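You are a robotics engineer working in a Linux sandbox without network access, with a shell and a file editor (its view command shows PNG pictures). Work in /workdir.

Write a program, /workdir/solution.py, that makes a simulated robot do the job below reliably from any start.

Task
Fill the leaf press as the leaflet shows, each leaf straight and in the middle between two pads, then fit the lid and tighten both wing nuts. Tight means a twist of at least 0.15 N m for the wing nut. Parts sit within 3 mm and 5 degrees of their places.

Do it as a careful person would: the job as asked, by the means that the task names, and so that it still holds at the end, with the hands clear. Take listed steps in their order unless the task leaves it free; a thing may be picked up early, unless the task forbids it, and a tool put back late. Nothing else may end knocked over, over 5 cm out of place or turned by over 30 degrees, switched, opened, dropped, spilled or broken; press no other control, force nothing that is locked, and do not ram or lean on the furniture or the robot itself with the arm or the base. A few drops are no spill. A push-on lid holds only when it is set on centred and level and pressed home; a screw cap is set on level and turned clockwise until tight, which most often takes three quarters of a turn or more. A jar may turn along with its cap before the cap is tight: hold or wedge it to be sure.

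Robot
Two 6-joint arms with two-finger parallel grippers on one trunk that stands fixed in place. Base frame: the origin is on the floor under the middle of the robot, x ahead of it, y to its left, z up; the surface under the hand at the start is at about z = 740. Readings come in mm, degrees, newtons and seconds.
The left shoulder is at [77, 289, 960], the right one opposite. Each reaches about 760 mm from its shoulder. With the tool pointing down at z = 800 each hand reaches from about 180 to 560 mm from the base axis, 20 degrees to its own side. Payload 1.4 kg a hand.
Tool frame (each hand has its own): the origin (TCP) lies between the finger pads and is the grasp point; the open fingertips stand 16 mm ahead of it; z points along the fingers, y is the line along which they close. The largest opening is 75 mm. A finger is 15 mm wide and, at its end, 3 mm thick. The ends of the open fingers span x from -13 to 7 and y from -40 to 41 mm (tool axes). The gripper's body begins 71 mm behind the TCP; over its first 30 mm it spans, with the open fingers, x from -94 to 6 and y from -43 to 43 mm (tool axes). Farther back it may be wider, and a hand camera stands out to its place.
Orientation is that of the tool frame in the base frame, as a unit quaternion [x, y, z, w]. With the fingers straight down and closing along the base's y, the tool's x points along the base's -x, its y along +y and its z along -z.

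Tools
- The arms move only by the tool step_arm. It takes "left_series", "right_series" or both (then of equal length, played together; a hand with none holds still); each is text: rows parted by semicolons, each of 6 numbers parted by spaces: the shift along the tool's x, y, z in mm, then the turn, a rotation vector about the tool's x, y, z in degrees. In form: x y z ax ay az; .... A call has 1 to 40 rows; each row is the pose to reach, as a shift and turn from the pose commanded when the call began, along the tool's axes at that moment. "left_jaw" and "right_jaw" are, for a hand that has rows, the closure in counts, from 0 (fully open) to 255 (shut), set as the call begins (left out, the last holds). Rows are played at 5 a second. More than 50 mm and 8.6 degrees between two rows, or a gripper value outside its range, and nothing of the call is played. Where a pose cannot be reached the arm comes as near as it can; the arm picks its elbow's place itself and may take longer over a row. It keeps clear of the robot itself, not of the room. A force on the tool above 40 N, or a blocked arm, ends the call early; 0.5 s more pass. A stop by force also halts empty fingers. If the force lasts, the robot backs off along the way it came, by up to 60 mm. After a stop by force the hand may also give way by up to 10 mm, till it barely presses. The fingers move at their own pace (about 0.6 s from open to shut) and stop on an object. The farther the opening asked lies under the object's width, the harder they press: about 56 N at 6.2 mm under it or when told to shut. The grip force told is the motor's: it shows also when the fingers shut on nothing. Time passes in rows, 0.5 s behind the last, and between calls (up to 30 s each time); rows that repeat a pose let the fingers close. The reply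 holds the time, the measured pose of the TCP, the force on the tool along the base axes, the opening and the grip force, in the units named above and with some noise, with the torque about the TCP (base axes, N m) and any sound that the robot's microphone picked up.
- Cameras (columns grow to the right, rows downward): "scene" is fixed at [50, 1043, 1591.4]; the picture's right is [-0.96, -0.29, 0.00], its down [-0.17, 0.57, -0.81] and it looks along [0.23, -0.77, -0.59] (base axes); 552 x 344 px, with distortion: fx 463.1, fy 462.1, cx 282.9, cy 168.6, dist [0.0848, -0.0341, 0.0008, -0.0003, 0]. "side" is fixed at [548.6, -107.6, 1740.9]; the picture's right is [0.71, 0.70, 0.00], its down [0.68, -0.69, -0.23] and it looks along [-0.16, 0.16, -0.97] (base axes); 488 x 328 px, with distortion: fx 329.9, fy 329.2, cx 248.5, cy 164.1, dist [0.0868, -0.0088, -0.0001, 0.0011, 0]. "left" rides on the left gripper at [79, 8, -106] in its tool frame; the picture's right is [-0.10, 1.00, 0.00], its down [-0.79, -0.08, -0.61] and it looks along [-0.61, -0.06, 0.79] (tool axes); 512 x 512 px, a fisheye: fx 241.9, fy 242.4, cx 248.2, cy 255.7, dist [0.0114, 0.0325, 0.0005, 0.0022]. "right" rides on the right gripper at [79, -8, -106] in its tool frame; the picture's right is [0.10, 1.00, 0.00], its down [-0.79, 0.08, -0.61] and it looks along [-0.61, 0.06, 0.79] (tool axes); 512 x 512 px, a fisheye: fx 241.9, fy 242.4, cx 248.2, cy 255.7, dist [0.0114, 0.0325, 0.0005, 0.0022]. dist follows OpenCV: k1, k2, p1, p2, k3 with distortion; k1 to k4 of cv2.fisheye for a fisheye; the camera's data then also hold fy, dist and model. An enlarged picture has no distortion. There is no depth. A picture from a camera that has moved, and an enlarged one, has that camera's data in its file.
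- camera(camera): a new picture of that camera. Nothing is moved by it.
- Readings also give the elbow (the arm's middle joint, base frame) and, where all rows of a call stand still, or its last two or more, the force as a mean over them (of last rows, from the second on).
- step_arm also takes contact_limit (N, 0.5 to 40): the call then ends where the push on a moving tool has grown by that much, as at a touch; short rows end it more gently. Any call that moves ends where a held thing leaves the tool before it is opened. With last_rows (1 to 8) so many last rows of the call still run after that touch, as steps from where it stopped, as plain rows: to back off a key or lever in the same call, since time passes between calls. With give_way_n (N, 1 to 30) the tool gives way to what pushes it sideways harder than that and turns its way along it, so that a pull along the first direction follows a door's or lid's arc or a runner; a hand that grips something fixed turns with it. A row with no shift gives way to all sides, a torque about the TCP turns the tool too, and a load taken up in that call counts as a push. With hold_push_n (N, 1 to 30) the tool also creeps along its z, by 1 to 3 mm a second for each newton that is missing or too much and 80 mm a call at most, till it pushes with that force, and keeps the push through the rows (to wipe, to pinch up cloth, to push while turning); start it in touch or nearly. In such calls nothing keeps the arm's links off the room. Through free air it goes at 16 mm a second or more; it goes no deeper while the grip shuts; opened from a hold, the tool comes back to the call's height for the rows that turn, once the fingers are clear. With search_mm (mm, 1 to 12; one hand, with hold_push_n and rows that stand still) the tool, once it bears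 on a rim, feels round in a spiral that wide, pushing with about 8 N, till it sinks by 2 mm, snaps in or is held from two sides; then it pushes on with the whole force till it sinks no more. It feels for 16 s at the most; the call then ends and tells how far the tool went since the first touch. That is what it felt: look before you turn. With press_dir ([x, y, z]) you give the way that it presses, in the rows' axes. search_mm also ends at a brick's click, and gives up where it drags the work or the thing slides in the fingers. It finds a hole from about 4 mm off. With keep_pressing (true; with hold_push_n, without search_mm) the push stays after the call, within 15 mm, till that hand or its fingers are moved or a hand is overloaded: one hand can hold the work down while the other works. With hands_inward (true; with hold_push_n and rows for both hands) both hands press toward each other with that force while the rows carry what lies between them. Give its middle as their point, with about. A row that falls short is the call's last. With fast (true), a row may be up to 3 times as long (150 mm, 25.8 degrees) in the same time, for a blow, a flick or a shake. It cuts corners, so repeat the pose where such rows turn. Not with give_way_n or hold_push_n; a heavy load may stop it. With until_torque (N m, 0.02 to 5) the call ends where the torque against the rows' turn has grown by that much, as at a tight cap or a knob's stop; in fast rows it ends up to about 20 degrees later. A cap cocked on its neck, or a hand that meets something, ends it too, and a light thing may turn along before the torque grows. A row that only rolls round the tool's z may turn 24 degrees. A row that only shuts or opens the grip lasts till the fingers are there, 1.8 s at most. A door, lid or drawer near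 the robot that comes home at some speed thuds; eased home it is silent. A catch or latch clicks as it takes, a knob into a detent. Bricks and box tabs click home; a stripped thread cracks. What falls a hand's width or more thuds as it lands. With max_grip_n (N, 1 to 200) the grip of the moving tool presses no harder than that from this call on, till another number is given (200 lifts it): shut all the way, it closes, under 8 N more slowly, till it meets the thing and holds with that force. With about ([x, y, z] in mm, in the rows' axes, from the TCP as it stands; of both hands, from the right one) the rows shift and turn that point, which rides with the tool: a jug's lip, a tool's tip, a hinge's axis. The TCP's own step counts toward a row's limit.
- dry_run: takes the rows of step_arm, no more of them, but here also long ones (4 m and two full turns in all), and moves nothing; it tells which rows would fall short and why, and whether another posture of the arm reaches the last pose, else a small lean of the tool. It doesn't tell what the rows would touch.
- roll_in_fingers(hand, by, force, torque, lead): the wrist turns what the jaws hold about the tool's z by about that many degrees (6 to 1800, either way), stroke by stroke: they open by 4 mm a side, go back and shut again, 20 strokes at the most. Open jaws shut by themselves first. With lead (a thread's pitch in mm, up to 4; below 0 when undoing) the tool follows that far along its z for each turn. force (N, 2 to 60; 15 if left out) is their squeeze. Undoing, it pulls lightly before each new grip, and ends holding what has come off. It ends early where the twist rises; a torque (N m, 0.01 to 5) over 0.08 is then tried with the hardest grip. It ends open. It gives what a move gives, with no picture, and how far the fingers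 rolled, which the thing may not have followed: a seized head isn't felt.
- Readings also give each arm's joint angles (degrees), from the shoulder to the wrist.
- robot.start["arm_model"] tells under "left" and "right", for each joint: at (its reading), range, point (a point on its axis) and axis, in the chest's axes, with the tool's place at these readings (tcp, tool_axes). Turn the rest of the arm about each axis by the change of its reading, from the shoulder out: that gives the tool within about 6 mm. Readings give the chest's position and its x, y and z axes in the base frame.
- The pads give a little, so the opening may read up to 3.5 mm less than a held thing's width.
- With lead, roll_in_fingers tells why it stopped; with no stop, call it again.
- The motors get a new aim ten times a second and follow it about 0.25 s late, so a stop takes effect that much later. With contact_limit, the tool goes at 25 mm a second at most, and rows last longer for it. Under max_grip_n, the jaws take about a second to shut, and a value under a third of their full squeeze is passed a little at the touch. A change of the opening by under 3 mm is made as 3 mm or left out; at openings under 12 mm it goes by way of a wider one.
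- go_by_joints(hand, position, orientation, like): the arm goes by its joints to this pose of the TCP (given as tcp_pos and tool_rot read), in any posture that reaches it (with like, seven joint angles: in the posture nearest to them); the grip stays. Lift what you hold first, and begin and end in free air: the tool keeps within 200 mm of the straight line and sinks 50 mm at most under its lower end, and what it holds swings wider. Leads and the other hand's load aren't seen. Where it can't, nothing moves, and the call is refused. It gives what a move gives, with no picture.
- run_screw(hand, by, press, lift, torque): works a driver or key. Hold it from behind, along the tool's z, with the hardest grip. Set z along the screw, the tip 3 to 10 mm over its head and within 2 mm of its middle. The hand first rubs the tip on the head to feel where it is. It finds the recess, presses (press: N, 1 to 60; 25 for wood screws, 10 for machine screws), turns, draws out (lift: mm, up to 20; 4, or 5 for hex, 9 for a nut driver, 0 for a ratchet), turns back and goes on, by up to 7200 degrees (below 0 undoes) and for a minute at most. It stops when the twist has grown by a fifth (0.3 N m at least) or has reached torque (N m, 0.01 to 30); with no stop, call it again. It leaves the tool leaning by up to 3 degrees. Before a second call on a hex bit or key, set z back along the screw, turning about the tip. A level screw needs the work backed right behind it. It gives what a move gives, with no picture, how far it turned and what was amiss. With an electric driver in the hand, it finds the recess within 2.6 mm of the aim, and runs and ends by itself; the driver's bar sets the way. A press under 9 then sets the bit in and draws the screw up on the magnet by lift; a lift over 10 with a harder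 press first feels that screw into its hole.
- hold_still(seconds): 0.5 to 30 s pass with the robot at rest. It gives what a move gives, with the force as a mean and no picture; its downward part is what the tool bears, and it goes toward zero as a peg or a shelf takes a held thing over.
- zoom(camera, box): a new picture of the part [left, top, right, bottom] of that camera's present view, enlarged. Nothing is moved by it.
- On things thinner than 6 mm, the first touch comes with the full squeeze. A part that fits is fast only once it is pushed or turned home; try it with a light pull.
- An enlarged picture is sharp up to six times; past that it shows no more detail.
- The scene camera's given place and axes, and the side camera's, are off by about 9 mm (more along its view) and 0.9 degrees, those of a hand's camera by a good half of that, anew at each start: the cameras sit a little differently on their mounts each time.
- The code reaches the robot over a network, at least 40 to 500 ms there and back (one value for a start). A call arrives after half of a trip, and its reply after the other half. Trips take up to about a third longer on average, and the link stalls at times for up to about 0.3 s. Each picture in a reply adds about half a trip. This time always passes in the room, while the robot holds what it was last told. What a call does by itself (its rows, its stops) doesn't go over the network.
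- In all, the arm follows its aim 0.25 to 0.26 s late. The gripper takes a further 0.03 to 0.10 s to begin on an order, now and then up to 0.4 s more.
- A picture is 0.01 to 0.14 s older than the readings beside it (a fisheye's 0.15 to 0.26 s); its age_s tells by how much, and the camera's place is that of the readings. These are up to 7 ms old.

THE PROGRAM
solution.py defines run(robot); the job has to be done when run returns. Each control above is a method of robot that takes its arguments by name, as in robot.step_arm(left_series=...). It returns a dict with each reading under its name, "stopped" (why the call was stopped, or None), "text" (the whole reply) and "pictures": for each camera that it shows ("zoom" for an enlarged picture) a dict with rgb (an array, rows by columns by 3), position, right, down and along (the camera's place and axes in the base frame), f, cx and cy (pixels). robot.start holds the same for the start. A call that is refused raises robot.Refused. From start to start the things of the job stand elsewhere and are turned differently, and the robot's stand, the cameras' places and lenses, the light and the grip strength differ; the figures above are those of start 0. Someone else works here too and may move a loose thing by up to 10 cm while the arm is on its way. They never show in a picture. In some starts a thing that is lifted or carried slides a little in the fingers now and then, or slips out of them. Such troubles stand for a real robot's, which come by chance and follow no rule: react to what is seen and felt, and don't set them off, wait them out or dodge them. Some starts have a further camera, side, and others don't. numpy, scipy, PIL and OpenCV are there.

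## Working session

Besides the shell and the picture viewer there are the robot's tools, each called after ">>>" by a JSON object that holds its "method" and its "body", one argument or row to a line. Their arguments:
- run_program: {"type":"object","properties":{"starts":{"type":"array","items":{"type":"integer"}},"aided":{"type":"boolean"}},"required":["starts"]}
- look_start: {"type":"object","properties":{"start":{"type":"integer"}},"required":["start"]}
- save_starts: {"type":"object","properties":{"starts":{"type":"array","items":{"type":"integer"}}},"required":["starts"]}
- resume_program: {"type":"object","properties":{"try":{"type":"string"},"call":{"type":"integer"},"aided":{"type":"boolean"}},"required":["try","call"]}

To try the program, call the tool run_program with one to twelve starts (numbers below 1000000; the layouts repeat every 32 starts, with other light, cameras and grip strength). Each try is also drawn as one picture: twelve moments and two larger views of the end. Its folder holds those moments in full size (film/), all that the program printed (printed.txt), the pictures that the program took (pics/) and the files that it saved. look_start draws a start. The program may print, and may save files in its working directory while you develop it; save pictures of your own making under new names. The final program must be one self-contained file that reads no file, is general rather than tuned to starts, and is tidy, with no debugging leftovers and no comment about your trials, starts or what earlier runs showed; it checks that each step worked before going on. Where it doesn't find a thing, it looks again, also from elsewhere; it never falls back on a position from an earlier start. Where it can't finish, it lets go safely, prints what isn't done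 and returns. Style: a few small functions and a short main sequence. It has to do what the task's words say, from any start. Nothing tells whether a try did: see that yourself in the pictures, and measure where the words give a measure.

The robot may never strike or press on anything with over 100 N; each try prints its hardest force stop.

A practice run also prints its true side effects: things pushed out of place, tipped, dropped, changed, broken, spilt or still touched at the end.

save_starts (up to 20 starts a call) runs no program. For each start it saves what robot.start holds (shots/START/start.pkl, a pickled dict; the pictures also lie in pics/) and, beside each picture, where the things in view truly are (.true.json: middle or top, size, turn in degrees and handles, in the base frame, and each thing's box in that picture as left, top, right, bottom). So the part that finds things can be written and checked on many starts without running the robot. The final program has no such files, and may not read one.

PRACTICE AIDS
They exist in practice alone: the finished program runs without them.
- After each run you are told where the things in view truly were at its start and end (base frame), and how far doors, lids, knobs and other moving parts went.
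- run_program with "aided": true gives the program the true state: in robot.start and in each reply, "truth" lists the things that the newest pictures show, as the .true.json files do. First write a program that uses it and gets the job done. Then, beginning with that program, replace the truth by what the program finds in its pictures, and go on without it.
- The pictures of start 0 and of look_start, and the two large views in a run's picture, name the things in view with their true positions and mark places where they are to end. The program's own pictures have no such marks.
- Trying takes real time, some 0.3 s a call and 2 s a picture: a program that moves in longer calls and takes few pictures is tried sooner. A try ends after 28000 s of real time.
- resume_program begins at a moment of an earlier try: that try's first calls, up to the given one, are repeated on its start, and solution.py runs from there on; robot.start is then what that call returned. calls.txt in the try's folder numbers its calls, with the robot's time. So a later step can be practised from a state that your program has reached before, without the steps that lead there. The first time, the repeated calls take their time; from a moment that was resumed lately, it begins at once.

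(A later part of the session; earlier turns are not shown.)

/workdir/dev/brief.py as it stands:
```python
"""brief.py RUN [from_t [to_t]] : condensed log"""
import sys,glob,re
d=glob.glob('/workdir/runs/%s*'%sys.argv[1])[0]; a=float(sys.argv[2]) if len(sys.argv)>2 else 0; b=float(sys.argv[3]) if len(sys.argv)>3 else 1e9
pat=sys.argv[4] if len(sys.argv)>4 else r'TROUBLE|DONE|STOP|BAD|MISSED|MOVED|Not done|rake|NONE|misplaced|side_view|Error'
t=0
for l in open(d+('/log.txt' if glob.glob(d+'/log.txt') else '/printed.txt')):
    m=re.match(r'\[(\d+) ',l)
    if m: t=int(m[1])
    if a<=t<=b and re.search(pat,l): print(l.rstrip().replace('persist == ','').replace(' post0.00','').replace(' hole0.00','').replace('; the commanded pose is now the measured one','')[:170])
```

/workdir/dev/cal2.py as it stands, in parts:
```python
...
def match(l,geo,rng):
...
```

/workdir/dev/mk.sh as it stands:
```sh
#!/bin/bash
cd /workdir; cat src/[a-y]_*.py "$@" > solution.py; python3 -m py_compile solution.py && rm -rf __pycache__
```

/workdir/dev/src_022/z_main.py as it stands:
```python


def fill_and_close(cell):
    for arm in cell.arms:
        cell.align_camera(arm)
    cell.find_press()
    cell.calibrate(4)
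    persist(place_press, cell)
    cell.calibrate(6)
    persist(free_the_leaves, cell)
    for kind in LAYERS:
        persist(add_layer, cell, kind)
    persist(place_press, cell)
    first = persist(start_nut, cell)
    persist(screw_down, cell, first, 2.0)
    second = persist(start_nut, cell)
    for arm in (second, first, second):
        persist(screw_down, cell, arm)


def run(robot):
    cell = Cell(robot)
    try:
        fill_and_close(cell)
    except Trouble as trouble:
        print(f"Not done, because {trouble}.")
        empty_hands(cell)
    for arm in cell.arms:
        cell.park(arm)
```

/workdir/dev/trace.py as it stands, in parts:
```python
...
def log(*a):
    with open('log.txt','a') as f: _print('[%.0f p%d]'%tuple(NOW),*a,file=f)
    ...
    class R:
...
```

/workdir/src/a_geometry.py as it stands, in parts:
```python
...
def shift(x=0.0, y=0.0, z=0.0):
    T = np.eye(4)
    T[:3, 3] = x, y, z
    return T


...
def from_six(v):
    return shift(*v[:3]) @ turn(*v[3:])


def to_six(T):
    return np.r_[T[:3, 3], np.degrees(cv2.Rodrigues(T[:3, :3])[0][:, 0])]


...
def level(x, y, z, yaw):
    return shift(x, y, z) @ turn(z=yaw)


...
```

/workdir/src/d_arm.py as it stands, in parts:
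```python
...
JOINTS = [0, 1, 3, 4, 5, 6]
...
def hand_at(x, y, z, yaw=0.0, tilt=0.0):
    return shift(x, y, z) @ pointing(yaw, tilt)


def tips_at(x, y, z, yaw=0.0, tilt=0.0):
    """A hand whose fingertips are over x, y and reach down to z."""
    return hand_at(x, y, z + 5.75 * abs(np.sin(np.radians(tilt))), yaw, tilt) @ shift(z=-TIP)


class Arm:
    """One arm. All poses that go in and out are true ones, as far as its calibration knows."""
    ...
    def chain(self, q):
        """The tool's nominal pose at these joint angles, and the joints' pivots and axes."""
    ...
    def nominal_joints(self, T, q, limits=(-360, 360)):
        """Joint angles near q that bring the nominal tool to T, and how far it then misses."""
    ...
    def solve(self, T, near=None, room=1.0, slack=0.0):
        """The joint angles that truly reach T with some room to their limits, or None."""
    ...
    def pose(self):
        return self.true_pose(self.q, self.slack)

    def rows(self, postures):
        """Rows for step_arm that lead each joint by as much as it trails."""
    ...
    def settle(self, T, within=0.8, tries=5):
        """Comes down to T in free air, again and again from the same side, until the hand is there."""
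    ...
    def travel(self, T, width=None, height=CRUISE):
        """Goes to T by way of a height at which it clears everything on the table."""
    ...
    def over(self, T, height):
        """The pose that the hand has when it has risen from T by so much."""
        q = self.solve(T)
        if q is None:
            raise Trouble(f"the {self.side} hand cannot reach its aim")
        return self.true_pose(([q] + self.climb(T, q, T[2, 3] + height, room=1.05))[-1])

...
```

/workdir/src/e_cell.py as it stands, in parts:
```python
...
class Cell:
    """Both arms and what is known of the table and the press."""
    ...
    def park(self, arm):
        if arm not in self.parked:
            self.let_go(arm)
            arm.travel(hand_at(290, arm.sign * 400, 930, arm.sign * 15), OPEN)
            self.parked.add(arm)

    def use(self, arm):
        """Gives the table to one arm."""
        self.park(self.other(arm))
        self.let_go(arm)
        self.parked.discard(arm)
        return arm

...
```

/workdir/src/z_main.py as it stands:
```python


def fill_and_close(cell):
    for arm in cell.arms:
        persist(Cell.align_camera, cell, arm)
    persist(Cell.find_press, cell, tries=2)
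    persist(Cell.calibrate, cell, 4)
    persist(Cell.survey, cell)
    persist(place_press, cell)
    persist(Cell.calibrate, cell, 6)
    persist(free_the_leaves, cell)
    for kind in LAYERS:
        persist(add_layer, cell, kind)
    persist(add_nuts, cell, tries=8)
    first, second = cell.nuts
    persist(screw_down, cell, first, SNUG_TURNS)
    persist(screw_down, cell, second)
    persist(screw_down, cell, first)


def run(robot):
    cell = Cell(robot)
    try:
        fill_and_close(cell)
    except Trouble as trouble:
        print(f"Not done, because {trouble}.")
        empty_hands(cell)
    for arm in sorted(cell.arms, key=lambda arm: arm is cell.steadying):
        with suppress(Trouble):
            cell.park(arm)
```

```bash
cd /workdir; for r in runs/029_*; do grep -h EXP $r/log.txt | sed 's/^\[[^]]*\] EXP //' | sort -s -k1,1 | cut -c1-200; grep -h tcp $r/log.txt | head -1; done
```

```text
0 first [-1.1 -0.1  0.9] sleep [0.  0.1 0. ] sleep [-0.1  0.1 -0.1] sleep [-0.1  0.2 -0.1]
0 first [-0.1 -1.2 -3.7] sleep [-0.1  0.  -0.1] sleep [-0.1 -0.1 -0.1] sleep [-0.2 -0.1 -0.2]
0 first [ 0.3  0.3 -0.3] sleep [-0.1  0.1 -0.1] sleep [-0.2  0.1 -0.2] sleep [-0.3  0.1 -0.3]
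0 first [-0.4 -0.3 -0.1] sleep [ 0.   0.2 -0.3] sleep [ 0.   0.3 -0.3] sleep [-0.1  0.3 -0.3]
0 first [-2.7  1.9  0. ] sleep [-0.1  0.  -0. ] sleep [-0.2  0.  -0.1] sleep [-0.3 -0.1 -0.2]
0 first [-0.2 -0.7 -0.1] sleep [0. 0. 0.] sleep [ 0.1  0.1 -0. ] sleep [ 0.1  0.1 -0. ]
1 first [ 2.6 -0.   2.3] zero [-0.  0. -0.] zero [-0.1  0.  -0.1] zero [-0.1 -0.1 -0.1]
1 first [-2.4 -0.1  0.4] zero [-0.1  0.  -0.1] zero [-0.1  0.  -0.1] zero [-0.2  0.  -0.1]
1 first [-1.1 -1.  -1.2] zero [0. 0. 0.] zero [-0.2  0.1 -0. ] zero [-0.2  0.2 -0.1]
1 first [ 1.5 -0.2  0.5] zero [-0.7  0.4  0.3] zero [-0.7  0.4 -0. ] zero [-0.7  0.4 -0. ]
1 first [-2.1 -1.5 -2.7] zero [0. 0. 0.] zero [ 0.   0.1 -0. ] zero [0.  0.1 0. ]
1 first [-3.2 -1.  -5. ] zero [-0.   0.1 -0. ] zero [0.  0.1 0. ] zero [0.  0.2 0. ]
2 first [0.1 0.5 0.7] jaw [-0.7 -0.2 -0.9] jaw [-0.9  0.  -1. ]
2 first [-1.  -1.8 -2.2] jaw [-0.8  1.1  0.1] jaw [-1.1  0.9  0.3]
2 first [ 0.8 -1.8 -1.6] jaw [ 0.3  0.2 -0.1] jaw [-0.5 -0.6 -2.3]
2 first [-2.1 -1.6  0.5] jaw [-0.1  0.5 -0.3] jaw [-0.4  0.4 -0.5]
2 first [-1.5  0.3 -1.2] jaw [-1.  -0.4 -1.4] jaw [-2.1 -0.6 -2.5]
2 first [ 0.  -0.9  0.4] jaw [-0.3  0.1 -0.1] jaw [-1.1 -0.1 -1.8]
3 first [ 2.1 -1.   0.8] relax1.0 [-0.6 -0.4 -1.9] jaw [-0.5 -0.1 -1.3] jaw [-0.4  0.2 -0.9]
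3 first [ 1.   2.3 -0.5] relax1.0 [0.4 0.3 1.1] jaw [1.  0.9 1.7] jaw [1.1 1.  1.7]
3 first [-0.2  0.4  2.6] relax1.0 [ 0.1  0.1 -0. ] jaw [0.8 1.  0.7] jaw [0.9 1.1 0.7]
3 first [-0.2  0.6 -1.5] relax1.0 [ 0.3 -0.2  0.7] jaw [0.8 0.5 1.1] jaw [1.  0.4 1.1]
3 first [-0.8 -0.9 -0.2] relax1.0 [-0.1 -0.1  0.1] jaw [0.7 0.9 0.9] jaw [0.7 0.9 0.9]
3 first [-1.6 -0.2 -3.1] relax1.0 [-0.1  0.7  0.2] jaw [-0.2  0.3 -0. ] jaw [-0.1  0.3  0.4]
4 first [-1.  -1.3  0.2] relax0.5 [-0.2 -0.1  0.1] jaw [0.4 0.1 0.3] jaw [0.2 0.4 0.4]
4 first [-0.2  2.2  1.7] relax0.5 [-0.4  0.  -0.1] jaw [ 0.2  0.2 -0.2] jaw [ 0.1  0.  -0.2]
4 first [-2.1 -0.7  0.2] relax0.5 [1.1 0.2 0.3] jaw [1.3 1.4 0.6] jaw [ 0.9  0.9 -0.1]
4 first [ 2.6 -0.7  0.4] relax0.5 [-0.7 -0.6 -1.5] jaw [-1.3 -0.2 -1.5] jaw [-0.   1.   0.8]
4 first [ 0.1  2.1 -0.4] relax0.5 [ 0.8  0.3 -0. ] jaw [ 0.8  0.3 -0.4] jaw [-0.3 -0.2 -1.7]
0 first [1.5 1.6 2. ] sleep [-0.2  0.  -0.2] sleep [-0.4  0.2 -0.3] sleep [-0.5  0.1 -0.4]
0 first [ 0.6 -1.5  0.5] sleep [-0.1  0.  -0.1] sleep [-0.2  0.  -0.2] sleep [-0.2  0.  -0.3]
0 first [-0.7 -1.2 -0.1] sleep [ 0.   0.  -0.1] sleep [ 0.   0.1 -0.1] sleep [ 0.   0.1 -0.1]
0 first [-0.3 -0.5 -0.7] sleep [0. 0. 0.] sleep [-0.1  0.1 -0.1] sleep [-0.1  0.1 -0.2]
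0 first [-0.9 -0.8  0.7] sleep [-0.1 -0.1 -0.1] sleep [-0.1 -0.1 -0.2] sleep [-0.2 -0.1 -0.3]
0 first [ 0.  -0.6  0.9] sleep [-0.1  0.  -0.1] sleep [-0.2 -0.1 -0.2] sleep [-0.3 -0.1 -0.3]
1 first [-0.5 -0.1  0.4] zero [ 0.   0.  -0.1] zero [-0.  -0.1 -0.1] zero [-0.1 -0.1 -0.2]
1 first [-1.1 -0.1 -0.7] zero [-0.1  0.   0. ] zero [-0.1  0.  -0.1] zero [-0.2 -0.1 -0.1]
1 first [ 0.1 -0.7 -0. ] zero [-0.1  0.  -0.1] zero [-0.1 -0.  -0.1] zero [-0.2 -0.1 -0.2]
1 first [ 1.9 -3.8 -0.2] zero [0. 0. 0.] zero [0.  0.1 0. ] zero [ 0.   0.1 -0.1]
1 first [-0.9 -0.1 -0.3] zero [-0.1  0.  -0.1] zero [-0.1 -0.  -0.1] zero [-0.2 -0.1 -0.2]
1 first [-0.5  0.3 -4.4] zero [-0.1 -0.  -0. ] zero [-0.1 -0.  -0.1] zero [-0.2 -0.  -0.1]
2 first [-2.   1.5 -1.9] jaw [-1.3 -1.2 -3. ] jaw [-1.7 -1.3 -3. ]
2 first [-0.9 -1.  -1.7] jaw [-0.8 -0.3 -1.6] jaw [-0.9  0.  -1.6]
2 first [1.1 1.2 3.5] jaw [-0.   0.6 -1. ] jaw [-1.8 -2.  -6.4]
2 first [-0.1 -1.3  0.2] jaw [-0.8  0.7 -1.5] jaw [-0.9  0.7 -1.4]
2 first [-1.3  0.6 -0.7] jaw [-0.2  0.  -0.5] jaw [-0.2  0.1 -0.5]
2 first [ 0.6 -1.1  1.6] jaw [-1.1 -0.5 -2.2] jaw [-0.4 -0.1 -2.3]
3 first [-1.8  0.  -2.1] relax1.0 [2.1 1.4 4.1] jaw [0.6 0.7 0.1] jaw [ 0.4 -0.   0.4]
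3 first [-0.9 -1.6 -1.5] relax1.0 [0.5 0.4 0.1] jaw [0.1 0.2 0.4] jaw [0.7 0.8 1. ]
3 first [-0.5 -0.2  1.3] relax1.0 [ 0.1 -0.1  0.8] jaw [ 0.2 -0.   0.8] jaw [ 0.2 -0.   0.8]
3 first [-0.6 -0.1 -0.1] relax1.0 [0.3 0.2 0.5] jaw [0.7 0.6 0.9] jaw [0.8 0.7 0.9]
3 first [ 0.2 -1.3  1.3] relax1.0 [ 0.1 -0.4  0.6] jaw [ 0.1 -0.   0.2] jaw [-0.  -0.   0.3]
3 first [ 1.6 -1.   1. ] relax1.0 [-0.1 -0.3  0.7] jaw [0.6 1.  0.9] jaw [-0.4 -0.3 -1.3]
4 first [ 0.6 -0.6  1.8] relax0.5 [ 0.4  0.3 -0.3] jaw [-0.   0.  -1.6] jaw [-0.1  0.  -1.6]
4 first [-3.3  0.1 -1. ] relax0.5 [ 0.2  0.1 -0.2] jaw [ 0.7  0.2 -0.2] jaw [ 0.6  0.3 -0.2]
4 first [-0.7  0.2 -0.4] relax0.5 [-0.5  0.1  0. ] jaw [-0.2  0.2 -0.4] jaw [-1.1 -0.3 -0.4]
4 first [-0.1  0.6  2.7] relax0.5 [0.4 0.2 0.1] jaw [0.7 0.4 0.6] jaw [-0.9 -0.9 -3.2]
4 first [0.7 0.1 0.6] relax0.5 [-0.5  0.1 -0.2] jaw [ 0.2  0.5 -0.2] jaw [-0.7 -0.2 -1.4]
```

```bash
cd /workdir; for s in 24 29; do echo == $s; grep -n "cannot be brought" runs/027_start$s/log.txt | head -3; done; n=$(grep -n "cannot be brought" runs/027_start24/log.txt | head -1 | cut -d: -f1); sed -n "$((n-26)),$((n+1))p" runs/027_start24/log.txt | cut -c1-170;  n=$(grep -n "cannot be brought" runs/027_start29/log.txt | head -1 | cut -d: -f1); sed -n "$((n-26)),$((n+1))p" runs/027_start29/log.txt | cut -c1-170
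```

```text
== 24
79:[426 p71] TROUBLE in lay_leaf : the red leaf cannot be brought over the middle of the press
80:[426 p71] Trying again, because the red leaf cannot be brought over the middle of the press.
== 29
109:[447 p83] TROUBLE in lay_leaf : the yellow leaf cannot be brought over the middle of the press
110:[447 p83] Trying again, because the yellow leaf cannot be brought over the middle of the press.
[309 p56] persist == DONE add_layer pad call 148 cpu 10
[320 p58] sight right red leaf (418.0 -50.0 748.0 y96.0 t0.0) -> (415.7 -41.0 753.3 y-84.5 t0.0) s0.95 r0.17 post0.00 hole0.00
[320 p58] plan_move red leaf (415.7 -41.0 753.3 y-84.5 t0.0) right at6 tilt0 -> (317.6 96.6 759.3 y-89.4 t0.0)
[326 p59] sight right red leaf (415.7 -41.0 753.3 y-84.5 t0.0) -> (416.0 -42.0 753.5 y-84.5 t0.0) s0.97 r0.15 post0.00 hole0.00
[335 p59] pick red leaf w38.4
[337 p60] measure_load [-0.11  0.83  1.17 -0.6  -0.1   0.09] w38.4 s0.97 r0.15 post0.00 hole0.00
[341 p61] sight_press right (318.1 96.7 742.0 y90.5 t0.0) top(317.2 97.4 744.3 y90.2 t0.5) s1.00 bolts 0.50 tip1.00 off[ 0.7  0.9  2.6 -0.2]
[341 p61] measure_load [-0.56 -0.02 -0.91  0.3   0.61 -0.02] w38.4 s0.96 r0.16 post0.00 hole0.00
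[345 p62] sight_press right (318.3 96.3 742.2 y90.1 t0.0) top(317.4 97.0 743.8 y90.1 t0.3) s0.98 bolts 0.96 tip0.83 off[ 0.7  0.8  1.3 -0. ]
[345 p62] measure_load [ 0.17  0.04  0.12 -0.3  -0.69 -0.03] w38.4 s0.95 r0.18 post0.00 hole0.00
[354 p63] sight_press right MISSED top(316.4 97.9 743.7 y90.2 t0.3) s0.98 bolts 0.88 tip0.44 off[-0.6  0.9  1.7 -0.1]
[354 p64] measure_load [ 0.16 -0.05  0.39 -0.05  0.09  0.05] w38.2 s0.96 r0.15 post0.00 hole0.00
[363 p65] sight_press right (317.1 97.5 742.2 y90.5 t0.0) top(316.0 98.2 743.4 y90.2 t0.3) s0.99 bolts 0.97 tip0.92 off[ 0.7  1.1  1.1 -0.2]
[363 p65] measure_load [-0.06  0.04 -0.25 -0.23 -0.14 -0.06] w38.2 s0.98 r0.13 post0.00 hole0.00
[372 p66] sight_press right (316.9 97.6 742.1 y90.6 t0.0) top(315.6 98.6 743.2 y90.4 t0.3) s0.98 bolts 0.95 tip0.86 off[ 0.9  1.3  1.  -0.2]
[372 p66] measure_load [ 0.02 -0.    0.01  0.12 -0.03  0.02] w38.2 s0.96 r0.16 post0.00 hole0.00
[381 p67] sight_press right (317.2 97.4 741.9 y90.3 t0.0) top(316.1 97.9 743.2 y90.3 t0.4) s0.99 bolts 0.95 tip0.76 off[ 0.4  1.   1.3 -0. ]
[381 p67] measure_load [ 0.02 -0.01 -0.04 -0.01  0.04 -0.02] w38.4 s0.97 r0.15 post0.00 hole0.00
[390 p68] sight_press right (317.1 97.7 742.1 y90.4 t0.0) top(315.8 98.5 743.0 y90.3 t0.3) s1.00 bolts 0.96 tip0.86 off[ 0.9  1.3  0.9 -0.2]
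[390 p68] measure_load [ 0.04  0.03  0.07 -0.03 -0.12 -0.01] w38.2 s0.95 r0.15 post0.00 hole0.00
[399 p69] sight_press right (317.6 97.9 741.8 y90.3 t0.0) top(316.3 97.8 743.1 y90.4 t0.3) s0.99 bolts 0.91 tip0.61 off[-0.2  1.3  1.4  0.1]
[399 p69] measure_load [-0.02 -0.04 -0.04  0.07  0.09  0.03] w38.4 s0.97 r0.14 post0.00 hole0.00
[408 p70] sight_press right (316.8 97.3 742.2 y90.6 t0.0) top(315.3 98.2 743.2 y90.5 t0.2) s0.98 bolts 0.95 tip0.89 off[ 0.9  1.4  0.9 -0. ]
[408 p70] measure_load [ 0.    0.02  0.04  0.11 -0.1  -0.  ] w38.2 s0.97 r0.14 post0.00 hole0.00
[417 p71] sight_press right (317.0 98.0 741.8 y90.2 t0.0) top(315.8 97.7 743.2 y90.4 t0.4) s0.99 bolts 0.91 tip0.58 off[-0.4  1.2  1.5  0.1]
[417 p71] measure_load [ 0.01  0.02 -0.05  0.03  0.02 -0.  ] w38.2 s0.95 r0.17 post0.00 hole0.00
[426 p71] TROUBLE in lay_leaf : the red leaf cannot be brought over the middle of the press
[426 p71] Trying again, because the red leaf cannot be brought over the middle of the press.
[336 p69] persist == DONE add_layer pad call 181 cpu 15
[345 p71] sight right yellow leaf (550.0 -182.0 748.0 y102.0 t0.0) -> (545.5 -171.0 753.4 y-81.6 t0.0) s0.94 r0.14 post0.00 hole0.00
[345 p71] plan_move yellow leaf (545.5 -171.0 753.4 y-81.6 t0.0) right at2 tilt0 -> (407.7 21.3 765.7 y73.0 t0.0)
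[351 p72] sight right yellow leaf (545.5 -171.0 753.4 y-81.6 t0.0) -> (545.8 -172.8 748.1 y-81.5 t0.0) s0.95 r0.15 post0.00 hole0.00
[362 p72] pick yellow leaf w38.9
[364 p73] measure_load [-0.67 -1.48 -0.39 -1.41 -1.14 -0.42] w38.9 s1.00 r0.09 post0.00 hole0.00
[371 p74] sight_press right (407.2 22.1 742.0 y73.9 t0.0) top(407.1 21.6 743.8 y73.6 t0.3) s1.00 bolts 0.40 tip1.00 off[-0.5  0.   1.8 -0.3]
[371 p74] measure_load [ 1.3   0.26 -2.53  1.96 -1.65 -0.23] w38.9 s0.95 r0.18 post0.00 hole0.00
[373 p75] sight_press right (407.6 23.0 741.8 y73.4 t0.0) top(406.7 22.1 743.7 y73.6 t0.5) s0.98 bolts 0.94 tip0.86 off[-0.7  0.4  2.6  0.2]
[373 p75] measure_load [-0.36 -0.05  0.43  0.43  0.82 -0.01] w38.9 s0.96 r0.13 post0.00 hole0.00
[381 p76] sight_press right (407.7 23.0 741.8 y73.5 t0.0) top(407.3 22.4 744.0 y73.7 t0.6) s0.97 bolts 0.94 tip0.78 off[-0.7  0.2  2.4  0.3]
[381 p76] measure_load [-0.02  0.   -0.05 -0.45  0.01  0.03] w38.9 s0.98 r0.12 post0.00 hole0.00
[390 p77] sight_press right (407.4 22.9 742.6 y73.4 t0.0) top(407.1 22.5 743.9 y73.8 t0.6) s0.97 bolts 0.97 tip0.86 off[-0.6  0.3  0.8  0.4]
[390 p77] measure_load [-0.06 -0.01  0.09 -0.1   0.05  0.01] w38.9 s0.97 r0.12 post0.00 hole0.00
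[398 p78] sight_press right (407.3 22.8 742.2 y73.6 t0.0) top(406.9 22.1 743.6 y74.2 t0.6) s1.00 bolts 0.98 tip0.92 off[-0.7  0.2  1.1  0.6]
[398 p78] measure_load [ 0.23  0.03 -0.54  0.86 -0.48 -0.08] w38.9 s0.97 r0.13 post0.00 hole0.00
[406 p79] sight_press right (406.6 23.4 742.5 y73.5 t0.0) top(406.0 22.2 743.7 y74.5 t0.8) s1.00 bolts 0.95 tip0.79 off[-1.3  0.3  0.9  1. ]
[406 p79] measure_load [-0.23  0.02  0.57 -0.54  0.62  0.1 ] w38.9 s0.97 r0.13 post0.00 hole0.00
[414 p80] sight_press right (407.0 22.8 742.0 y73.4 t0.0) top(405.4 22.0 743.4 y73.5 t0.8) s0.99 bolts 0.99 tip0.94 off[-1.1  1.3  1.4  0.1]
[414 p80] measure_load [ 0.37  0.04 -0.82  0.41 -0.8  -0.11] w38.9 s0.97 r0.13 post0.00 hole0.00
[422 p81] sight_press right (406.4 23.2 741.9 y73.4 t0.0) top(405.1 21.8 743.5 y73.9 t0.8) s1.00 bolts 0.97 tip0.89 off[-1.7  0.8  1.5  0.5]
[422 p81] measure_load [-0.33 -0.08  0.84 -0.42  0.61  0.08] w38.9 s0.99 r0.11 post0.00 hole0.00
[430 p82] sight_press right (407.0 23.1 741.9 y73.5 t0.0) top(405.4 21.6 743.4 y73.6 t0.6) s0.99 bolts 0.99 tip0.94 off[-1.7  1.2  1.4  0.1]
[430 p82] measure_load [ 0.09 -0.   -0.27  0.14 -0.12 -0.01] w38.9 s0.96 r0.14 post0.00 hole0.00
[438 p83] sight_press right (406.4 23.8 742.1 y73.4 t0.0) top(404.7 22.8 743.6 y73.5 t0.7) s1.00 bolts 0.97 tip0.86 off[-1.3  1.3  1.4  0.1]
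[438 p83] measure_load [-0.01  0.03  0.11 -0.05  0.13  0.03] w38.9 s0.99 r0.11 post0.00 hole0.00
[447 p83] TROUBLE in lay_leaf : the yellow leaf cannot be brought over the middle of the press
[447 p83] Trying again, because the yellow leaf cannot be brought over the middle of the press.
```

```bash
cd /workdir && for r in runs/025_* runs/027_*; do echo $r; grep -h "misplaced" $r/log.txt | grep -v leaf | sed 's/post0.00//' | cut -c1-120; done
```

```text
runs/025_start0
[349 p67] misplaced pad OK [-0.67 -0.22  1.29  0.12  0.05  0.09] s0.97 r0.10  hole0.00
[468 p85] misplaced pad OK [ 0.3   0.4   2.35 -0.06  0.23 -0.09] s0.97 r0.09  hole0.00
[594 p105] misplaced pad OK [ 0.53  0.84  1.35 -0.03 -0.5  -0.06] s0.96 r0.08  hole0.00
[725 p124] misplaced pad OK [ 0.2   0.19  0.96 -0.2  -0.06  0.07] s0.96 r0.09  hole0.00
[906 p151] misplaced lid OK [-2.04 -0.99  2.08 -0.05 -0.73 -0.18] s0.90 r0.17  hole0.50
runs/025_start1
[298 p57] misplaced pad OK [-1.44 -1.01  2.03  0.12  0.63  0.04] s0.97 r0.10  hole0.00
[409 p74] misplaced pad OK [ 0.28  0.54  3.08 -0.09  0.49 -0.17] s0.96 r0.12  hole0.00
[536 p95] misplaced pad OK [ 0.51  0.92  2.48 -0.18  0.31 -0.12] s0.96 r0.11  hole0.00
[680 p118] misplaced pad OK [ 0.96  0.51  2.11 -0.31  0.25 -0.71] s0.95 r0.13  hole0.00
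[750 p127] misplaced lid OK [ 1.78 -2.51  1.22 -0.33 -0.09 -1.27] s0.85 r0.22  hole0.25
runs/025_start10
[247 p56] misplaced pad OK [ 0.4   0.73  1.8   0.17 -0.13  0.08] s0.96 r0.09  hole0.00
[394 p80] misplaced pad OK [ 0.53  0.22  3.3   0.36 -0.1  -0.15] s0.95 r0.14  hole0.00
[571 p110] misplaced pad OK [0.34 0.14 2.08 0.27 0.46 0.07] s0.96 r0.10  hole0.00
[670 p129] misplaced pad OK [ 0.64  1.19  1.48  0.22 -0.27 -0.05] s0.96 r0.09  hole0.00
[727 p138] misplaced lid OK [-1.66  0.3   2.11  0.35 -0.39  0.12] s0.98 r0.11  hole0.38
runs/025_start20
runs/025_start29
[207 p47] misplaced pad OK [-1.64 -0.15  1.74  0.05  0.64  0.13] s0.98 r0.09  hole0.00
[395 p76] misplaced pad OK [-1.11  1.07  1.52 -0.02  0.65 -0.07] s0.98 r0.06  hole0.00
[498 p94] misplaced pad OK [-1.13  0.95  1.23  0.02  0.64 -0.13] s0.97 r0.10  hole0.00
[610 p115] misplaced pad OK [-0.67  0.79  1.05  0.03  0.55 -0.1 ] s0.96 r0.10  hole0.00
runs/025_start3
runs/025_start6
[266 p56] misplaced pad OK [-1.07 -0.85  1.88  0.14 -0.3   0.03] s0.96 r0.09  hole0.00
[390 p76] misplaced pad OK [ 0.17  0.94  1.36 -0.14  0.36  0.06] s0.95 r0.11  hole0.00
[668 p117] misplaced pad OK [ 0.38 -0.03  3.03 -0.13  1.06 -0.1 ] s0.94 r0.14  hole0.00
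[778 p137] misplaced pad OK [ 0.62  0.07  1.97 -0.01  0.58 -0.12] s0.95 r0.14  hole0.00
[869 p149] misplaced lid OK [-1.66  0.41  1.08  0.13 -0.12 -0.1 ] s0.99 r0.08  hole0.00
runs/025_start8
[250 p56] misplaced pad OK [ 0.33  1.2   2.77  0.3  -0.49 -0.06] s0.94 r0.13  hole0.00
[412 p84] misplaced pad OK [ 0.32 -0.16  2.71  0.04  0.41  0.03] s0.96 r0.10  hole0.00
[562 p109] misplaced pad OK [ 4.11 -0.07  5.58 -0.    0.18  0.01] s0.79 r0.24  hole0.20
[702 p133] misplaced pad OK [ 0.72  0.35  2.5   0.37 -0.82  0.06] s0.96 r0.11  hole0.00
[902 p174] misplaced lid OK [-0.73  0.89  0.27  0.11 -0.09  0.02] s0.96 r0.12  hole0.89
runs/027_start0
[270 p55] misplaced pad OK [-1.32 -0.16  1.33  0.16  0.04 -0.43] s0.96 r0.08  hole0.00
[434 p79] misplaced pad OK [-1.15  0.81  1.51 -0.25  0.14  0.33] s0.96 r0.10  hole0.00
[669 p116] misplaced pad OK [-0.8   0.6   0.86 -0.08  0.02  0.05] s0.96 r0.09  hole0.00
[878 p149] misplaced pad OK [-1.47  0.85  1.66 -0.11 -0.86 -0.27] s0.94 r0.15  hole0.00
[944 p159] misplaced lid OK [-0.48  1.09  1.33 -0.04 -0.24 -0.38] s0.99 r0.09  hole0.12
runs/027_start12
[314 p68] misplaced pad OK [-0.37 -0.17  2.22  0.21 -0.29  0.05] s0.97 r0.09  hole0.00
runs/027_start20
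[273 p55] misplaced pad OK [0.22 1.33 1.77 0.24 0.49 0.15] s0.95 r0.10  hole0.00
[390 p75] misplaced pad OK [-0.35 -0.58  1.51 -0.02 -0.06  0.11] s0.95 r0.10  hole0.00
[600 p106] misplaced pad OK [-0.68  1.23  1.85  0.02 -0.18 -0.09] s0.96 r0.08  hole0.00
[717 p125] misplaced pad OK [-0.99 -3.42  3.88 -0.3   1.59  3.01] s0.93 r0.18  hole0.00
[778 p135] misplaced lid OK [-0.51 -0.03 -0.01  0.36 -0.02  0.05] s0.99 r0.07  hole0.88
runs/027_start24
[309 p55] misplaced pad OK [ 1.15  0.84  1.83  0.21 -0.34 -0.45] s0.93 r0.17  hole0.00
[594 p97] misplaced pad OK [-0.81 -0.36  1.51 -0.06  0.13 -0.02] s0.98 r0.08  hole0.00
[731 p117] misplaced pad OK [-0.75 -0.28  3.53 -0.19  1.6  -0.27] s0.94 r0.18  hole0.00
[1043 p160] misplaced pad OK [ 1.17  0.52  1.96 -0.3   0.48  0.09] s0.97 r0.08  hole0.00
runs/027_start29
[210 p47] misplaced pad OK [-1.27  0.94  1.51  0.11  0.55 -0.27] s0.95 r0.09  hole0.00
[336 p68] misplaced pad OK [-0.69  0.35  1.88 -0.04  0.77  0.1 ] s0.96 r0.10  hole0.00
[643 p112] misplaced pad OK [-1.71 -0.68  1.36  0.02  0.66 -0.17] s0.93 r0.13  hole0.00
runs/027_start3
[381 p60] misplaced pad OK [-0.18  1.22  2.01  0.41 -0.25 -0.11] s0.94 r0.12  hole0.00
runs/027_start5
[298 p55] misplaced pad OK [ 0.33 -0.35  2.39  0.   -0.09 -0.06] s0.96 r0.12  hole0.00
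[455 p77] misplaced pad BAD [ 5.68  0.15  6.27 -0.36  0.75 -0.16] s0.79 r0.26  hole0.23
[554 p89] misplaced pad BAD [ 0.51 -1.01  7.13 -0.03 -0.11 -0.01] s0.96 r0.12  hole0.00
runs/027_start8
[256 p57] misplaced pad OK [ 0.06  0.88  2.3   0.26 -0.17 -0.27] s0.98 r0.09  hole0.00
[386 p79] misplaced pad OK [ 1.1   0.47  2.16  0.37 -0.24  0.02] s0.98 r0.09  hole0.00
[635 p120] misplaced pad OK [-0.22  0.29  2.21  0.25 -0.24  0.36] s0.94 r0.11  hole0.00
[1003 p176] misplaced pad OK [ 1.06  2.13  4.04  0.37 -0.95  1.03] s0.87 r0.20  hole0.00
[1110 p191] misplaced lid OK [ 1.89 -0.33  1.57  0.1   0.07 -0.41] s1.00 r0.07  hole0.25
```

```bash
cd /workdir && python3 dev/brief.py 027_start24 1043 1500 '.' | grep -v "  T " | head -90; ls runs/027_start24 runs/027_start24/film; cat runs/027_start24/printed.txt | tail -20
```

```text
[1043 p160] sight_press left (313.6 95.5 742.3 y89.9 t0.0) top(313.2 96.3 744.2 y90.0 t0.5) s0.99 bolts 0.99 tip0.96 off[0.8 0.4 1.8 0.1]
[1043 p160] misplaced pad OK [ 1.17  0.52  1.96 -0.3   0.48  0.09] s0.97 r0.08
[1043 p161] DONE add_layer pad call 494 cpu 46
[1053 p163] sight right lid (586.0 -26.0 748.0 y96.0 t0.0) -> (585.1 -26.8 750.8 y95.6 t0.0) s0.99 r0.05 hole1.00
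[1053 p163] plan_move lid (585.1 -26.8 750.8 y95.6 t0.0) NONE
[1053 p163] plan_move lid (585.1 -26.8 750.8 y95.6 t0.0) left at12 tilt-48 -> (450.0 -150.0 740.0 y180.0 t0.0)
[1066 p164] sight left lid (585.1 -26.8 750.8 y95.6 t0.0) -> (594.8 -31.3 757.6 y95.6 t0.0) s0.99 r0.07 hole1.00
[1066 p164] TROUBLE in pick : the left hand cannot reach its aim
[1066 p164] Trying again, because the left hand cannot reach its aim.
[1076 p164] note left STOP stopped in row 19 (left hand): the arm was blocked
[1076 p164] TROUBLE in fetch : the left arm was stopped on its way: stopped in row 19 (left hand): the arm was blocked
[1076 p164] Trying again, because the left arm was stopped on its way: stopped in row 19 (left hand): the arm was blocked.
[1085 p166] sight right lid (586.0 -24.0 748.0 y96.0 t0.0) -> (585.3 -25.7 751.0 y95.7 t0.0) s1.00 r0.05 hole1.00
[1085 p166] plan_move lid (585.3 -25.7 751.0 y95.7 t0.0) NONE
[1085 p166] plan_move lid (585.3 -25.7 751.0 y95.7 t0.0) left at12 tilt-48 -> (450.0 -150.0 740.0 y180.0 t0.0)
[1099 p167] sight left lid (585.3 -25.7 751.0 y95.7 t0.0) -> (593.9 -31.0 757.4 y95.5 t0.0) s0.99 r0.07 hole0.96
[1106 p167] pick lid w55.6
[1108 p168] measure_load [-9.02 -0.28  4.95 -0.63  0.14  0.82] w55.6 s0.86 r0.22 hole0.12
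[1115 p168] note left STOP stopped in row 19 (left hand): the force on the tool passed its limit at 40 N (the readings are from after the stop); the commanded pose is now
[1115 p168] TROUBLE in fetch : the left arm was stopped on its way: stopped in row 19 (left hand): the force on the tool passed its limit at 40 N (the readings are from a
[1115 p168] Trying again, because the left arm was stopped on its way: stopped in row 19 (left hand): the force on the tool passed its limit at 40 N (the readings are fro
[1133 p168] TROUBLE in fetch : the left arm was stopped on its way: the arm fell short
[1133 p168] Trying again, because the left arm was stopped on its way: the arm fell short.
[1142 p168] note left STOP stopped in row 19 (left hand): the arm was blocked
[1142 p168] TROUBLE in fetch : the left arm was stopped on its way: stopped in row 19 (left hand): the arm was blocked
[1142 p168] Not done, because the left arm was stopped on its way: stopped in row 19 (left hand): the arm was blocked.
runs/027_start24:
calls.txt
film
film.png
fits.pkl
log.txt
pics
printed.txt
solution.py
state_10.pkl
state_108.pkl
state_115.pkl
state_14.pkl
state_148.pkl
state_253.pkl
state_283.pkl
state_314.pkl
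state_33.pkl
state_346.pkl
state_431.pkl
state_494.pkl
state_5.pkl
state_50.pkl
state_82.pkl

runs/027_start24/film:
00_0s.png
01_44s.png
02_96s.png
03_137s.png
04_198s.png
05_280s.png
06_431s.png
07_592s.png
08_698s.png
09_815s.png
10_1006s.png
11_1148s.png
[426] Trying again, because the red leaf cannot be brought over the middle of the press.
[968] Trying again, because the left arm was stopped on its way: stopped in row 27 (left hand): the held thing left 
[1066] Trying again, because the left hand cannot reach its aim.
[1076] Trying again, because the left arm was stopped on its way: stopped in row 19 (left hand): the arm was blocked;
[1115] Trying again, because the left arm was stopped on its way: stopped in row 19 (left hand): the force on the too
[1133] Trying again, because the left arm was stopped on its way: the arm fell short.
[1142] Not done, because the left arm was stopped on its way: stopped in row 19 (left hand): the arm was blocked; the
```

```bash
cd /workdir && tail -32 runs/027_start24/calls.txt | cut -c1-220
```

```text
503 1070.8 s step_arm
504 1076.0 s step_arm
505 1077.5 s step_arm
506 1079.9 s step_arm
507 1081.6 s step_arm
508 1085.2 s step_arm
509 1085.5 s camera
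510 1086.8 s zoom
511 1093.8 s step_arm
512 1098.8 s step_arm
513 1099.2 s zoom
514 1103.0 s step_arm
515 1105.8 s step_arm
516 1107.8 s step_arm
517 1108.2 s zoom
518 1110.3 s step_arm
519 1115.0 s step_arm
520 1116.2 s step_arm
521 1120.4 s step_arm
522 1121.8 s step_arm
523 1124.0 s step_arm
524 1125.5 s step_arm
525 1127.7 s step_arm
526 1129.3 s step_arm
527 1131.6 s step_arm
528 1132.8 s step_arm
529 1134.3 s step_arm
530 1136.7 s step_arm
531 1141.9 s step_arm
532 1143.4 s step_arm
533 1145.8 s step_arm
534 1147.5 s step_arm
```

View /workdir/runs/027_start24/film.png

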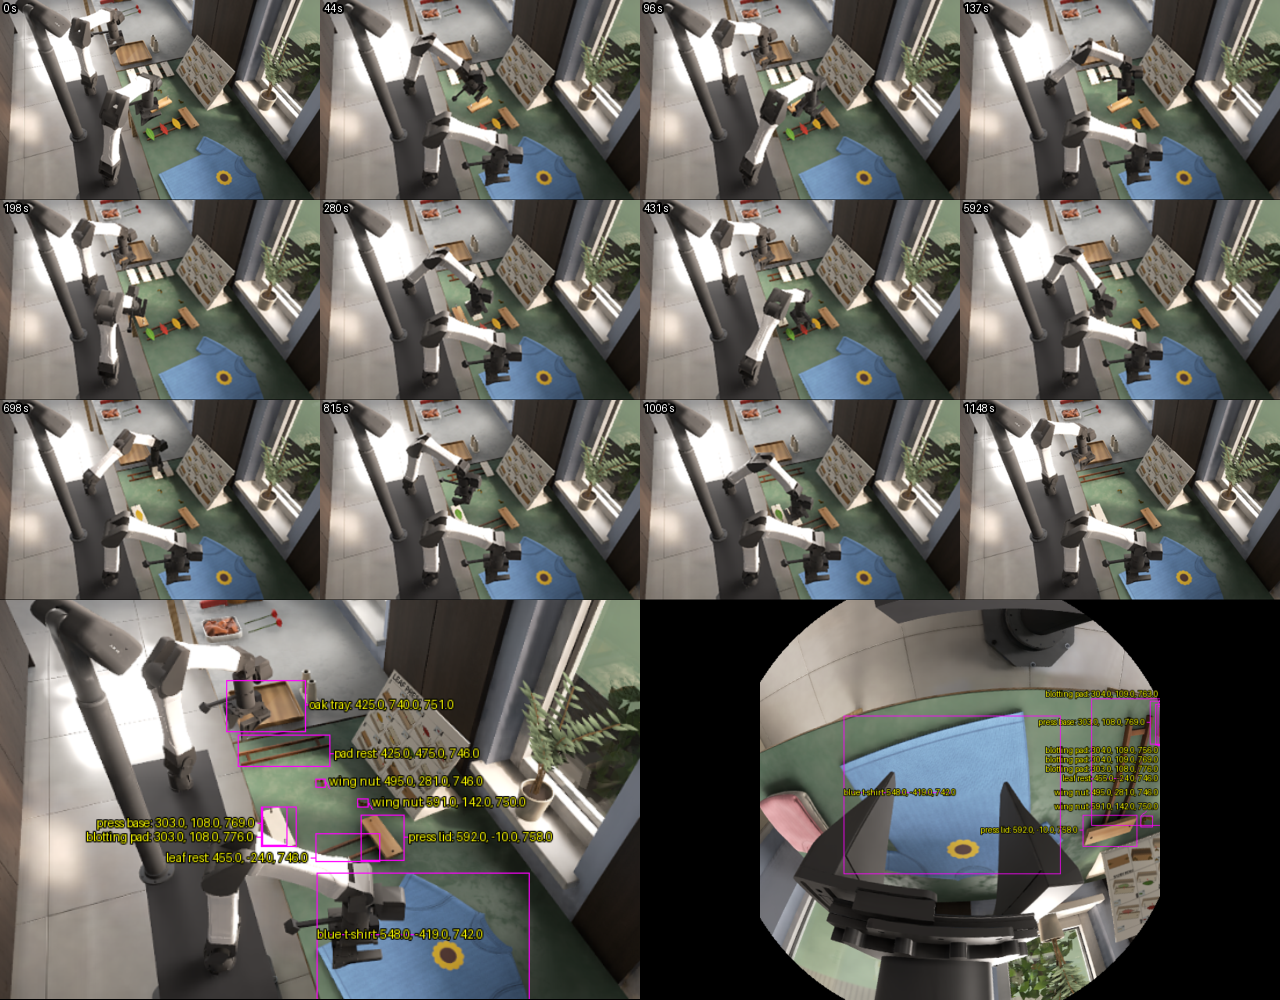

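```bash
cd /workdir && cat > /tmp/exp.py <<'EOF'

def run(robot):
    cell=Cell(robot); R=cell.left.robot
    log(cell.left.limits)
    lid=level(585,-27,751,95.6)
    def rep(tag,arm,T):
        log(tag,'err',(arm.pose[:3,3]-T[:3,3]).round(1),to_six(inv(T)@arm.pose)[3:].round(1),'q',arm.q.round(1),'F',arm.force,'elbow',arm.reply[arm.side+'_elbow'])
    for arm,along,flip,tilt in ((cell.left,0,180,48),(cell.left,0,0,48),(cell.left,0,180,38),(cell.right,45,0,30),(cell.right,-45,0,20),(cell.right,-62,0,38)):
        try:
            hand=lid@tips_at(along,0,-2,flip,tilt)
            if arm.solve(hand) is None: log('no',arm.side,along,flip,tilt); continue
            T=arm.over(hand,50)
            cell.use(arm).travel(T,72); rep('there',arm,T)
            arm.settle(T,tries=2); rep('settled',arm,T)
            G_=shift(z=40)@level(450,-150,740,180)@inv(lid)@hand
            if arm.solve(G_) is not None:
                try: arm.travel(G_); 
                except Trouble as e: log(e); log(arm.reply['text'][:900])
                rep('goal',arm,G_)
                arm.travel(T); rep('back',arm,T)
            P_=hand_at(290, arm.sign * 400, 930, arm.sign * 15)
            try: cell.park(arm)
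            except Trouble as e: log(e); log(arm.reply['text'][:900])
            rep('park',arm,P_)
        except Trouble as e: log('fail',e)
EOF
dev/mk.sh dev/trace.py src/z_main.py /tmp/exp.py
```

```text
(no output)
```

>>> {"method": "run_program", "body": {
  "starts": [24],
  "aided": true
}}

```text
start 24: the program ran to its end; ended at 28 s after 8 calls; force stops 0; side effects: none; picture: runs/030_start24/film.png
truly, at the start (base frame, mm): press base middle [452.0, 165.0, 769.0], turned -163.0 degrees; blotting pad middle [357.0, 470.0, 754.0], turned -90.0 degrees; red oak leaf middle [412.0, -26.0, 753.0], turned -82.0 degrees; blotting pad middle [442.0, 470.0, 754.0], turned -90.0 degrees; yellow beech leaf middle [497.0, -14.0, 753.0], turned -82.0 degrees; blotting pad middle [527.0, 470.0, 754.0], turned -90.0 degrees; green salal leaf middle [328.0, -38.0, 753.0], turned -82.0 degrees; blotting pad middle [612.0, 471.0, 754.0], turned -90.0 degrees; press lid middle [581.0, -2.0, 758.0], turned -82.0 degrees; wing nut middle [495.0, 281.0, 746.0], turned -60.0 degrees; wing nut middle [591.0, 142.0, 750.0], turned -53.0 degrees; leaf rest middle [454.0, -20.0, 746.0], turned -82.0 degrees; pad rest middle [484.0, 470.0, 746.0], turned -90.0 degrees; oak tray middle [425.0, 740.0, 751.0], turned -90.0 degrees
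truly, at the end (base frame, mm): press base middle [452.0, 165.0, 769.0], turned -163.0 degrees; blotting pad middle [357.0, 470.0, 754.0], turned -90.0 degrees; red oak leaf middle [412.0, -26.0, 753.0], turned -82.0 degrees; blotting pad middle [442.0, 470.0, 754.0], turned -90.0 degrees; yellow beech leaf middle [497.0, -14.0, 753.0], turned -82.0 degrees; blotting pad middle [527.0, 470.0, 754.0], turned -90.0 degrees; green salal leaf middle [328.0, -38.0, 753.0], turned -82.0 degrees; blotting pad middle [612.0, 471.0, 754.0], turned -90.0 degrees; press lid middle [581.0, -2.0, 758.0], turned -82.0 degrees; wing nut middle [495.0, 281.0, 746.0], turned -60.0 degrees; wing nut middle [591.0, 142.0, 750.0], turned -53.0 degrees; leaf rest middle [454.0, -20.0, 746.0], turned -82.0 degrees; blue t-shirt middle [548.0, -419.0, 742.0], its own corners (two of the hem, then the upper outer ends) [[296.0, -286.0, 742.0], [342.0, -616.0, 742.0], [697.0, -653.0, 743.0], [627.0, -153.0, 743.0]], the middle of its top edge [749.0, -391.0, 742.0], 100% lying open; leaf press leaflet middle [789.0, 247.0, 873.0], turned -83.0 degrees; olive pot middle [1008.0, -115.0, 878.0], turned 90.0 degrees; potted olive middle [992.0, -120.0, 1060.0], turned 90.0 degrees
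```

```bash
cd /workdir; cat runs/030_*/log.txt | cut -c1-400
```

```text
[0 p0] [[-148.  -88.    2.  -88.    2. -118.]
 [ 173.  118.  175.   88.  178.  118.]]
[10 p0] there err [ 7.  -1.4 15.4] [-1.3 -1.1  1.5] q [ 23.3  72.7  31.9  45.1  49.3 -50.7] F [ 2.  -0.3  0.9] elbow [309.9, 192.8, 1039.2]
[16 p0] settled err [-2.7  2.1 -8.2] [ 0.4  0.4 -0.8] q [ 23.4  73.6  34.4  44.5  49.4 -50.3] F [-0.4  0.1 -0.1] elbow [311.1, 192.0, 1034.0]
[22 p0] goal err [-5.   7.5 -8.6] [-1.2  0.9  1.1] q [ 58.   63.   60.6  27.7 129.2  46.8] F [-1.2  3.5 -0.1] elbow [195.1, 83.8, 1080.1]
[28 p0] fail the left arm was stopped on its way: the arm fell short
[28 p0] no left 0 0 48
[28 p0] no left 0 180 38
[28 p0] no right 45 0 30
[28 p0] no right -45 0 20
[28 p0] no right -62 0 38
```

```bash
cd /workdir && cat > /tmp/exp.py <<'EOF'

CMD={}
def run(robot):
    cell=Cell(robot); R=cell.left.robot
    lid=level(585,-27,751,95.6)
    orig=Arm.play
    for a in cell.arms: CMD[a.side]=a.chain(a.q)[0]
    class W:
        Refused=R.Refused; start=R.start
        def __getattr__(s,n): return getattr(R,n)
        def step_arm(s,**k):
            side='left' if 'left_series' in k else 'right'; arm=cell.left if side=='left' else cell.right
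            r=R.step_arm(**k); rows=[np.array(x.split(),float) for x in k[side+'_series'].split(';')]
            CMD[side]=CMD[side]@from_six(rows[-1])
            M=shift(*r[side+'_tcp_pos']); M[:3,:3]=Rotation.from_quat(r[side+'_tool_rot']).as_matrix()
            q=np.array(r[side+'_joint angles'])[JOINTS]; qm=arm.nominal_joints(M,q)[0]; qc,miss=arm.nominal_joints(CMD[side],qm)
            log(side,len(rows),'q',qm.round(1),'cmd-meas',(CMD[side][:3,3]-M[:3,3]).round(1),'dq',(qc-qm).round(2),'miss %.1f'%miss,[l for l in r['text'].split('\n') if not re.match(r'(left|right)_|chest|t:',l)])
            return r
    for a in cell.arms: a.robot=W()
    def rep(tag,arm,T):
        log('  ',tag,'err',(arm.pose[:3,3]-T[:3,3]).round(1),to_six(inv(T)@arm.pose)[3:].round(1))
    arm=cell.left
    for T in (hand_at(350,200,850),hand_at(450,0,820,-30),hand_at(300,100,800,60),arm.over(lid@tips_at(0,0,-2,180,48),50),shift(z=40)@level(450,-150,740,180)@tips_at(0,0,-2,180,48),arm.over(lid@tips_at(0,0,-2,180,48),50),hand_at(290,400,930,15),hand_at(600,400,820,10,30),hand_at(660,380,820,10,45),hand_at(290,400,930,15)):
        try:
            cell.use(arm).travel(T,72); rep('there',arm,T)
        except Trouble as e: log('fail',e)
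        try:
            arm.settle(T,tries=2); rep('settled',arm,T)
        except Trouble as e: log('fail',e)
    log(R.dry_run(left_series='0 0 0 0 0 0;0 0 900 0 0 0')['text'])
EOF
dev/mk.sh dev/trace.py src/z_main.py /tmp/exp.py
```

```text
(no output)
```

>>> {"method": "run_program", "body": {
  "starts": [24],
  "aided": true
}}

```text
start 24: the program ran to its end; ended at 96 s after 34 calls; force stops 0; side effects: none; picture: runs/031_start24/film.png
truly, at the start (base frame, mm): press base middle [452.0, 165.0, 769.0], turned -163.0 degrees; blotting pad middle [357.0, 470.0, 754.0], turned -90.0 degrees; red oak leaf middle [412.0, -26.0, 753.0], turned -82.0 degrees; blotting pad middle [442.0, 470.0, 754.0], turned -90.0 degrees; yellow beech leaf middle [497.0, -14.0, 753.0], turned -82.0 degrees; blotting pad middle [527.0, 470.0, 754.0], turned -90.0 degrees; green salal leaf middle [328.0, -38.0, 753.0], turned -82.0 degrees; blotting pad middle [612.0, 471.0, 754.0], turned -90.0 degrees; press lid middle [581.0, -2.0, 758.0], turned -82.0 degrees; wing nut middle [495.0, 281.0, 746.0], turned -60.0 degrees; wing nut middle [591.0, 142.0, 750.0], turned -53.0 degrees; leaf rest middle [454.0, -20.0, 746.0], turned -82.0 degrees; pad rest middle [484.0, 470.0, 746.0], turned -90.0 degrees; oak tray middle [425.0, 740.0, 751.0], turned -90.0 degrees
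truly, at the end (base frame, mm): press base middle [452.0, 165.0, 769.0], turned -163.0 degrees; blotting pad middle [357.0, 470.0, 754.0], turned -90.0 degrees; red oak leaf middle [412.0, -26.0, 753.0], turned -82.0 degrees; blotting pad middle [442.0, 470.0, 754.0], turned -90.0 degrees; yellow beech leaf middle [497.0, -14.0, 753.0], turned -82.0 degrees; blotting pad middle [527.0, 470.0, 754.0], turned -90.0 degrees; green salal leaf middle [328.0, -38.0, 753.0], turned -82.0 degrees; blotting pad middle [612.0, 471.0, 754.0], turned -90.0 degrees; press lid middle [581.0, -2.0, 758.0], turned -82.0 degrees; wing nut middle [495.0, 281.0, 746.0], turned -60.0 degrees; wing nut middle [591.0, 142.0, 750.0], turned -53.0 degrees; pad rest middle [484.0, 470.0, 746.0], turned -90.0 degrees; blue t-shirt middle [548.0, -419.0, 742.0], its own corners (two of the hem, then the upper outer ends) [[296.0, -286.0, 742.0], [342.0, -616.0, 742.0], [697.0, -653.0, 743.0], [627.0, -153.0, 743.0]], the middle of its top edge [749.0, -391.0, 742.0], 100% lying open; oak tray middle [425.0, 740.0, 751.0], turned -90.0 degrees
```

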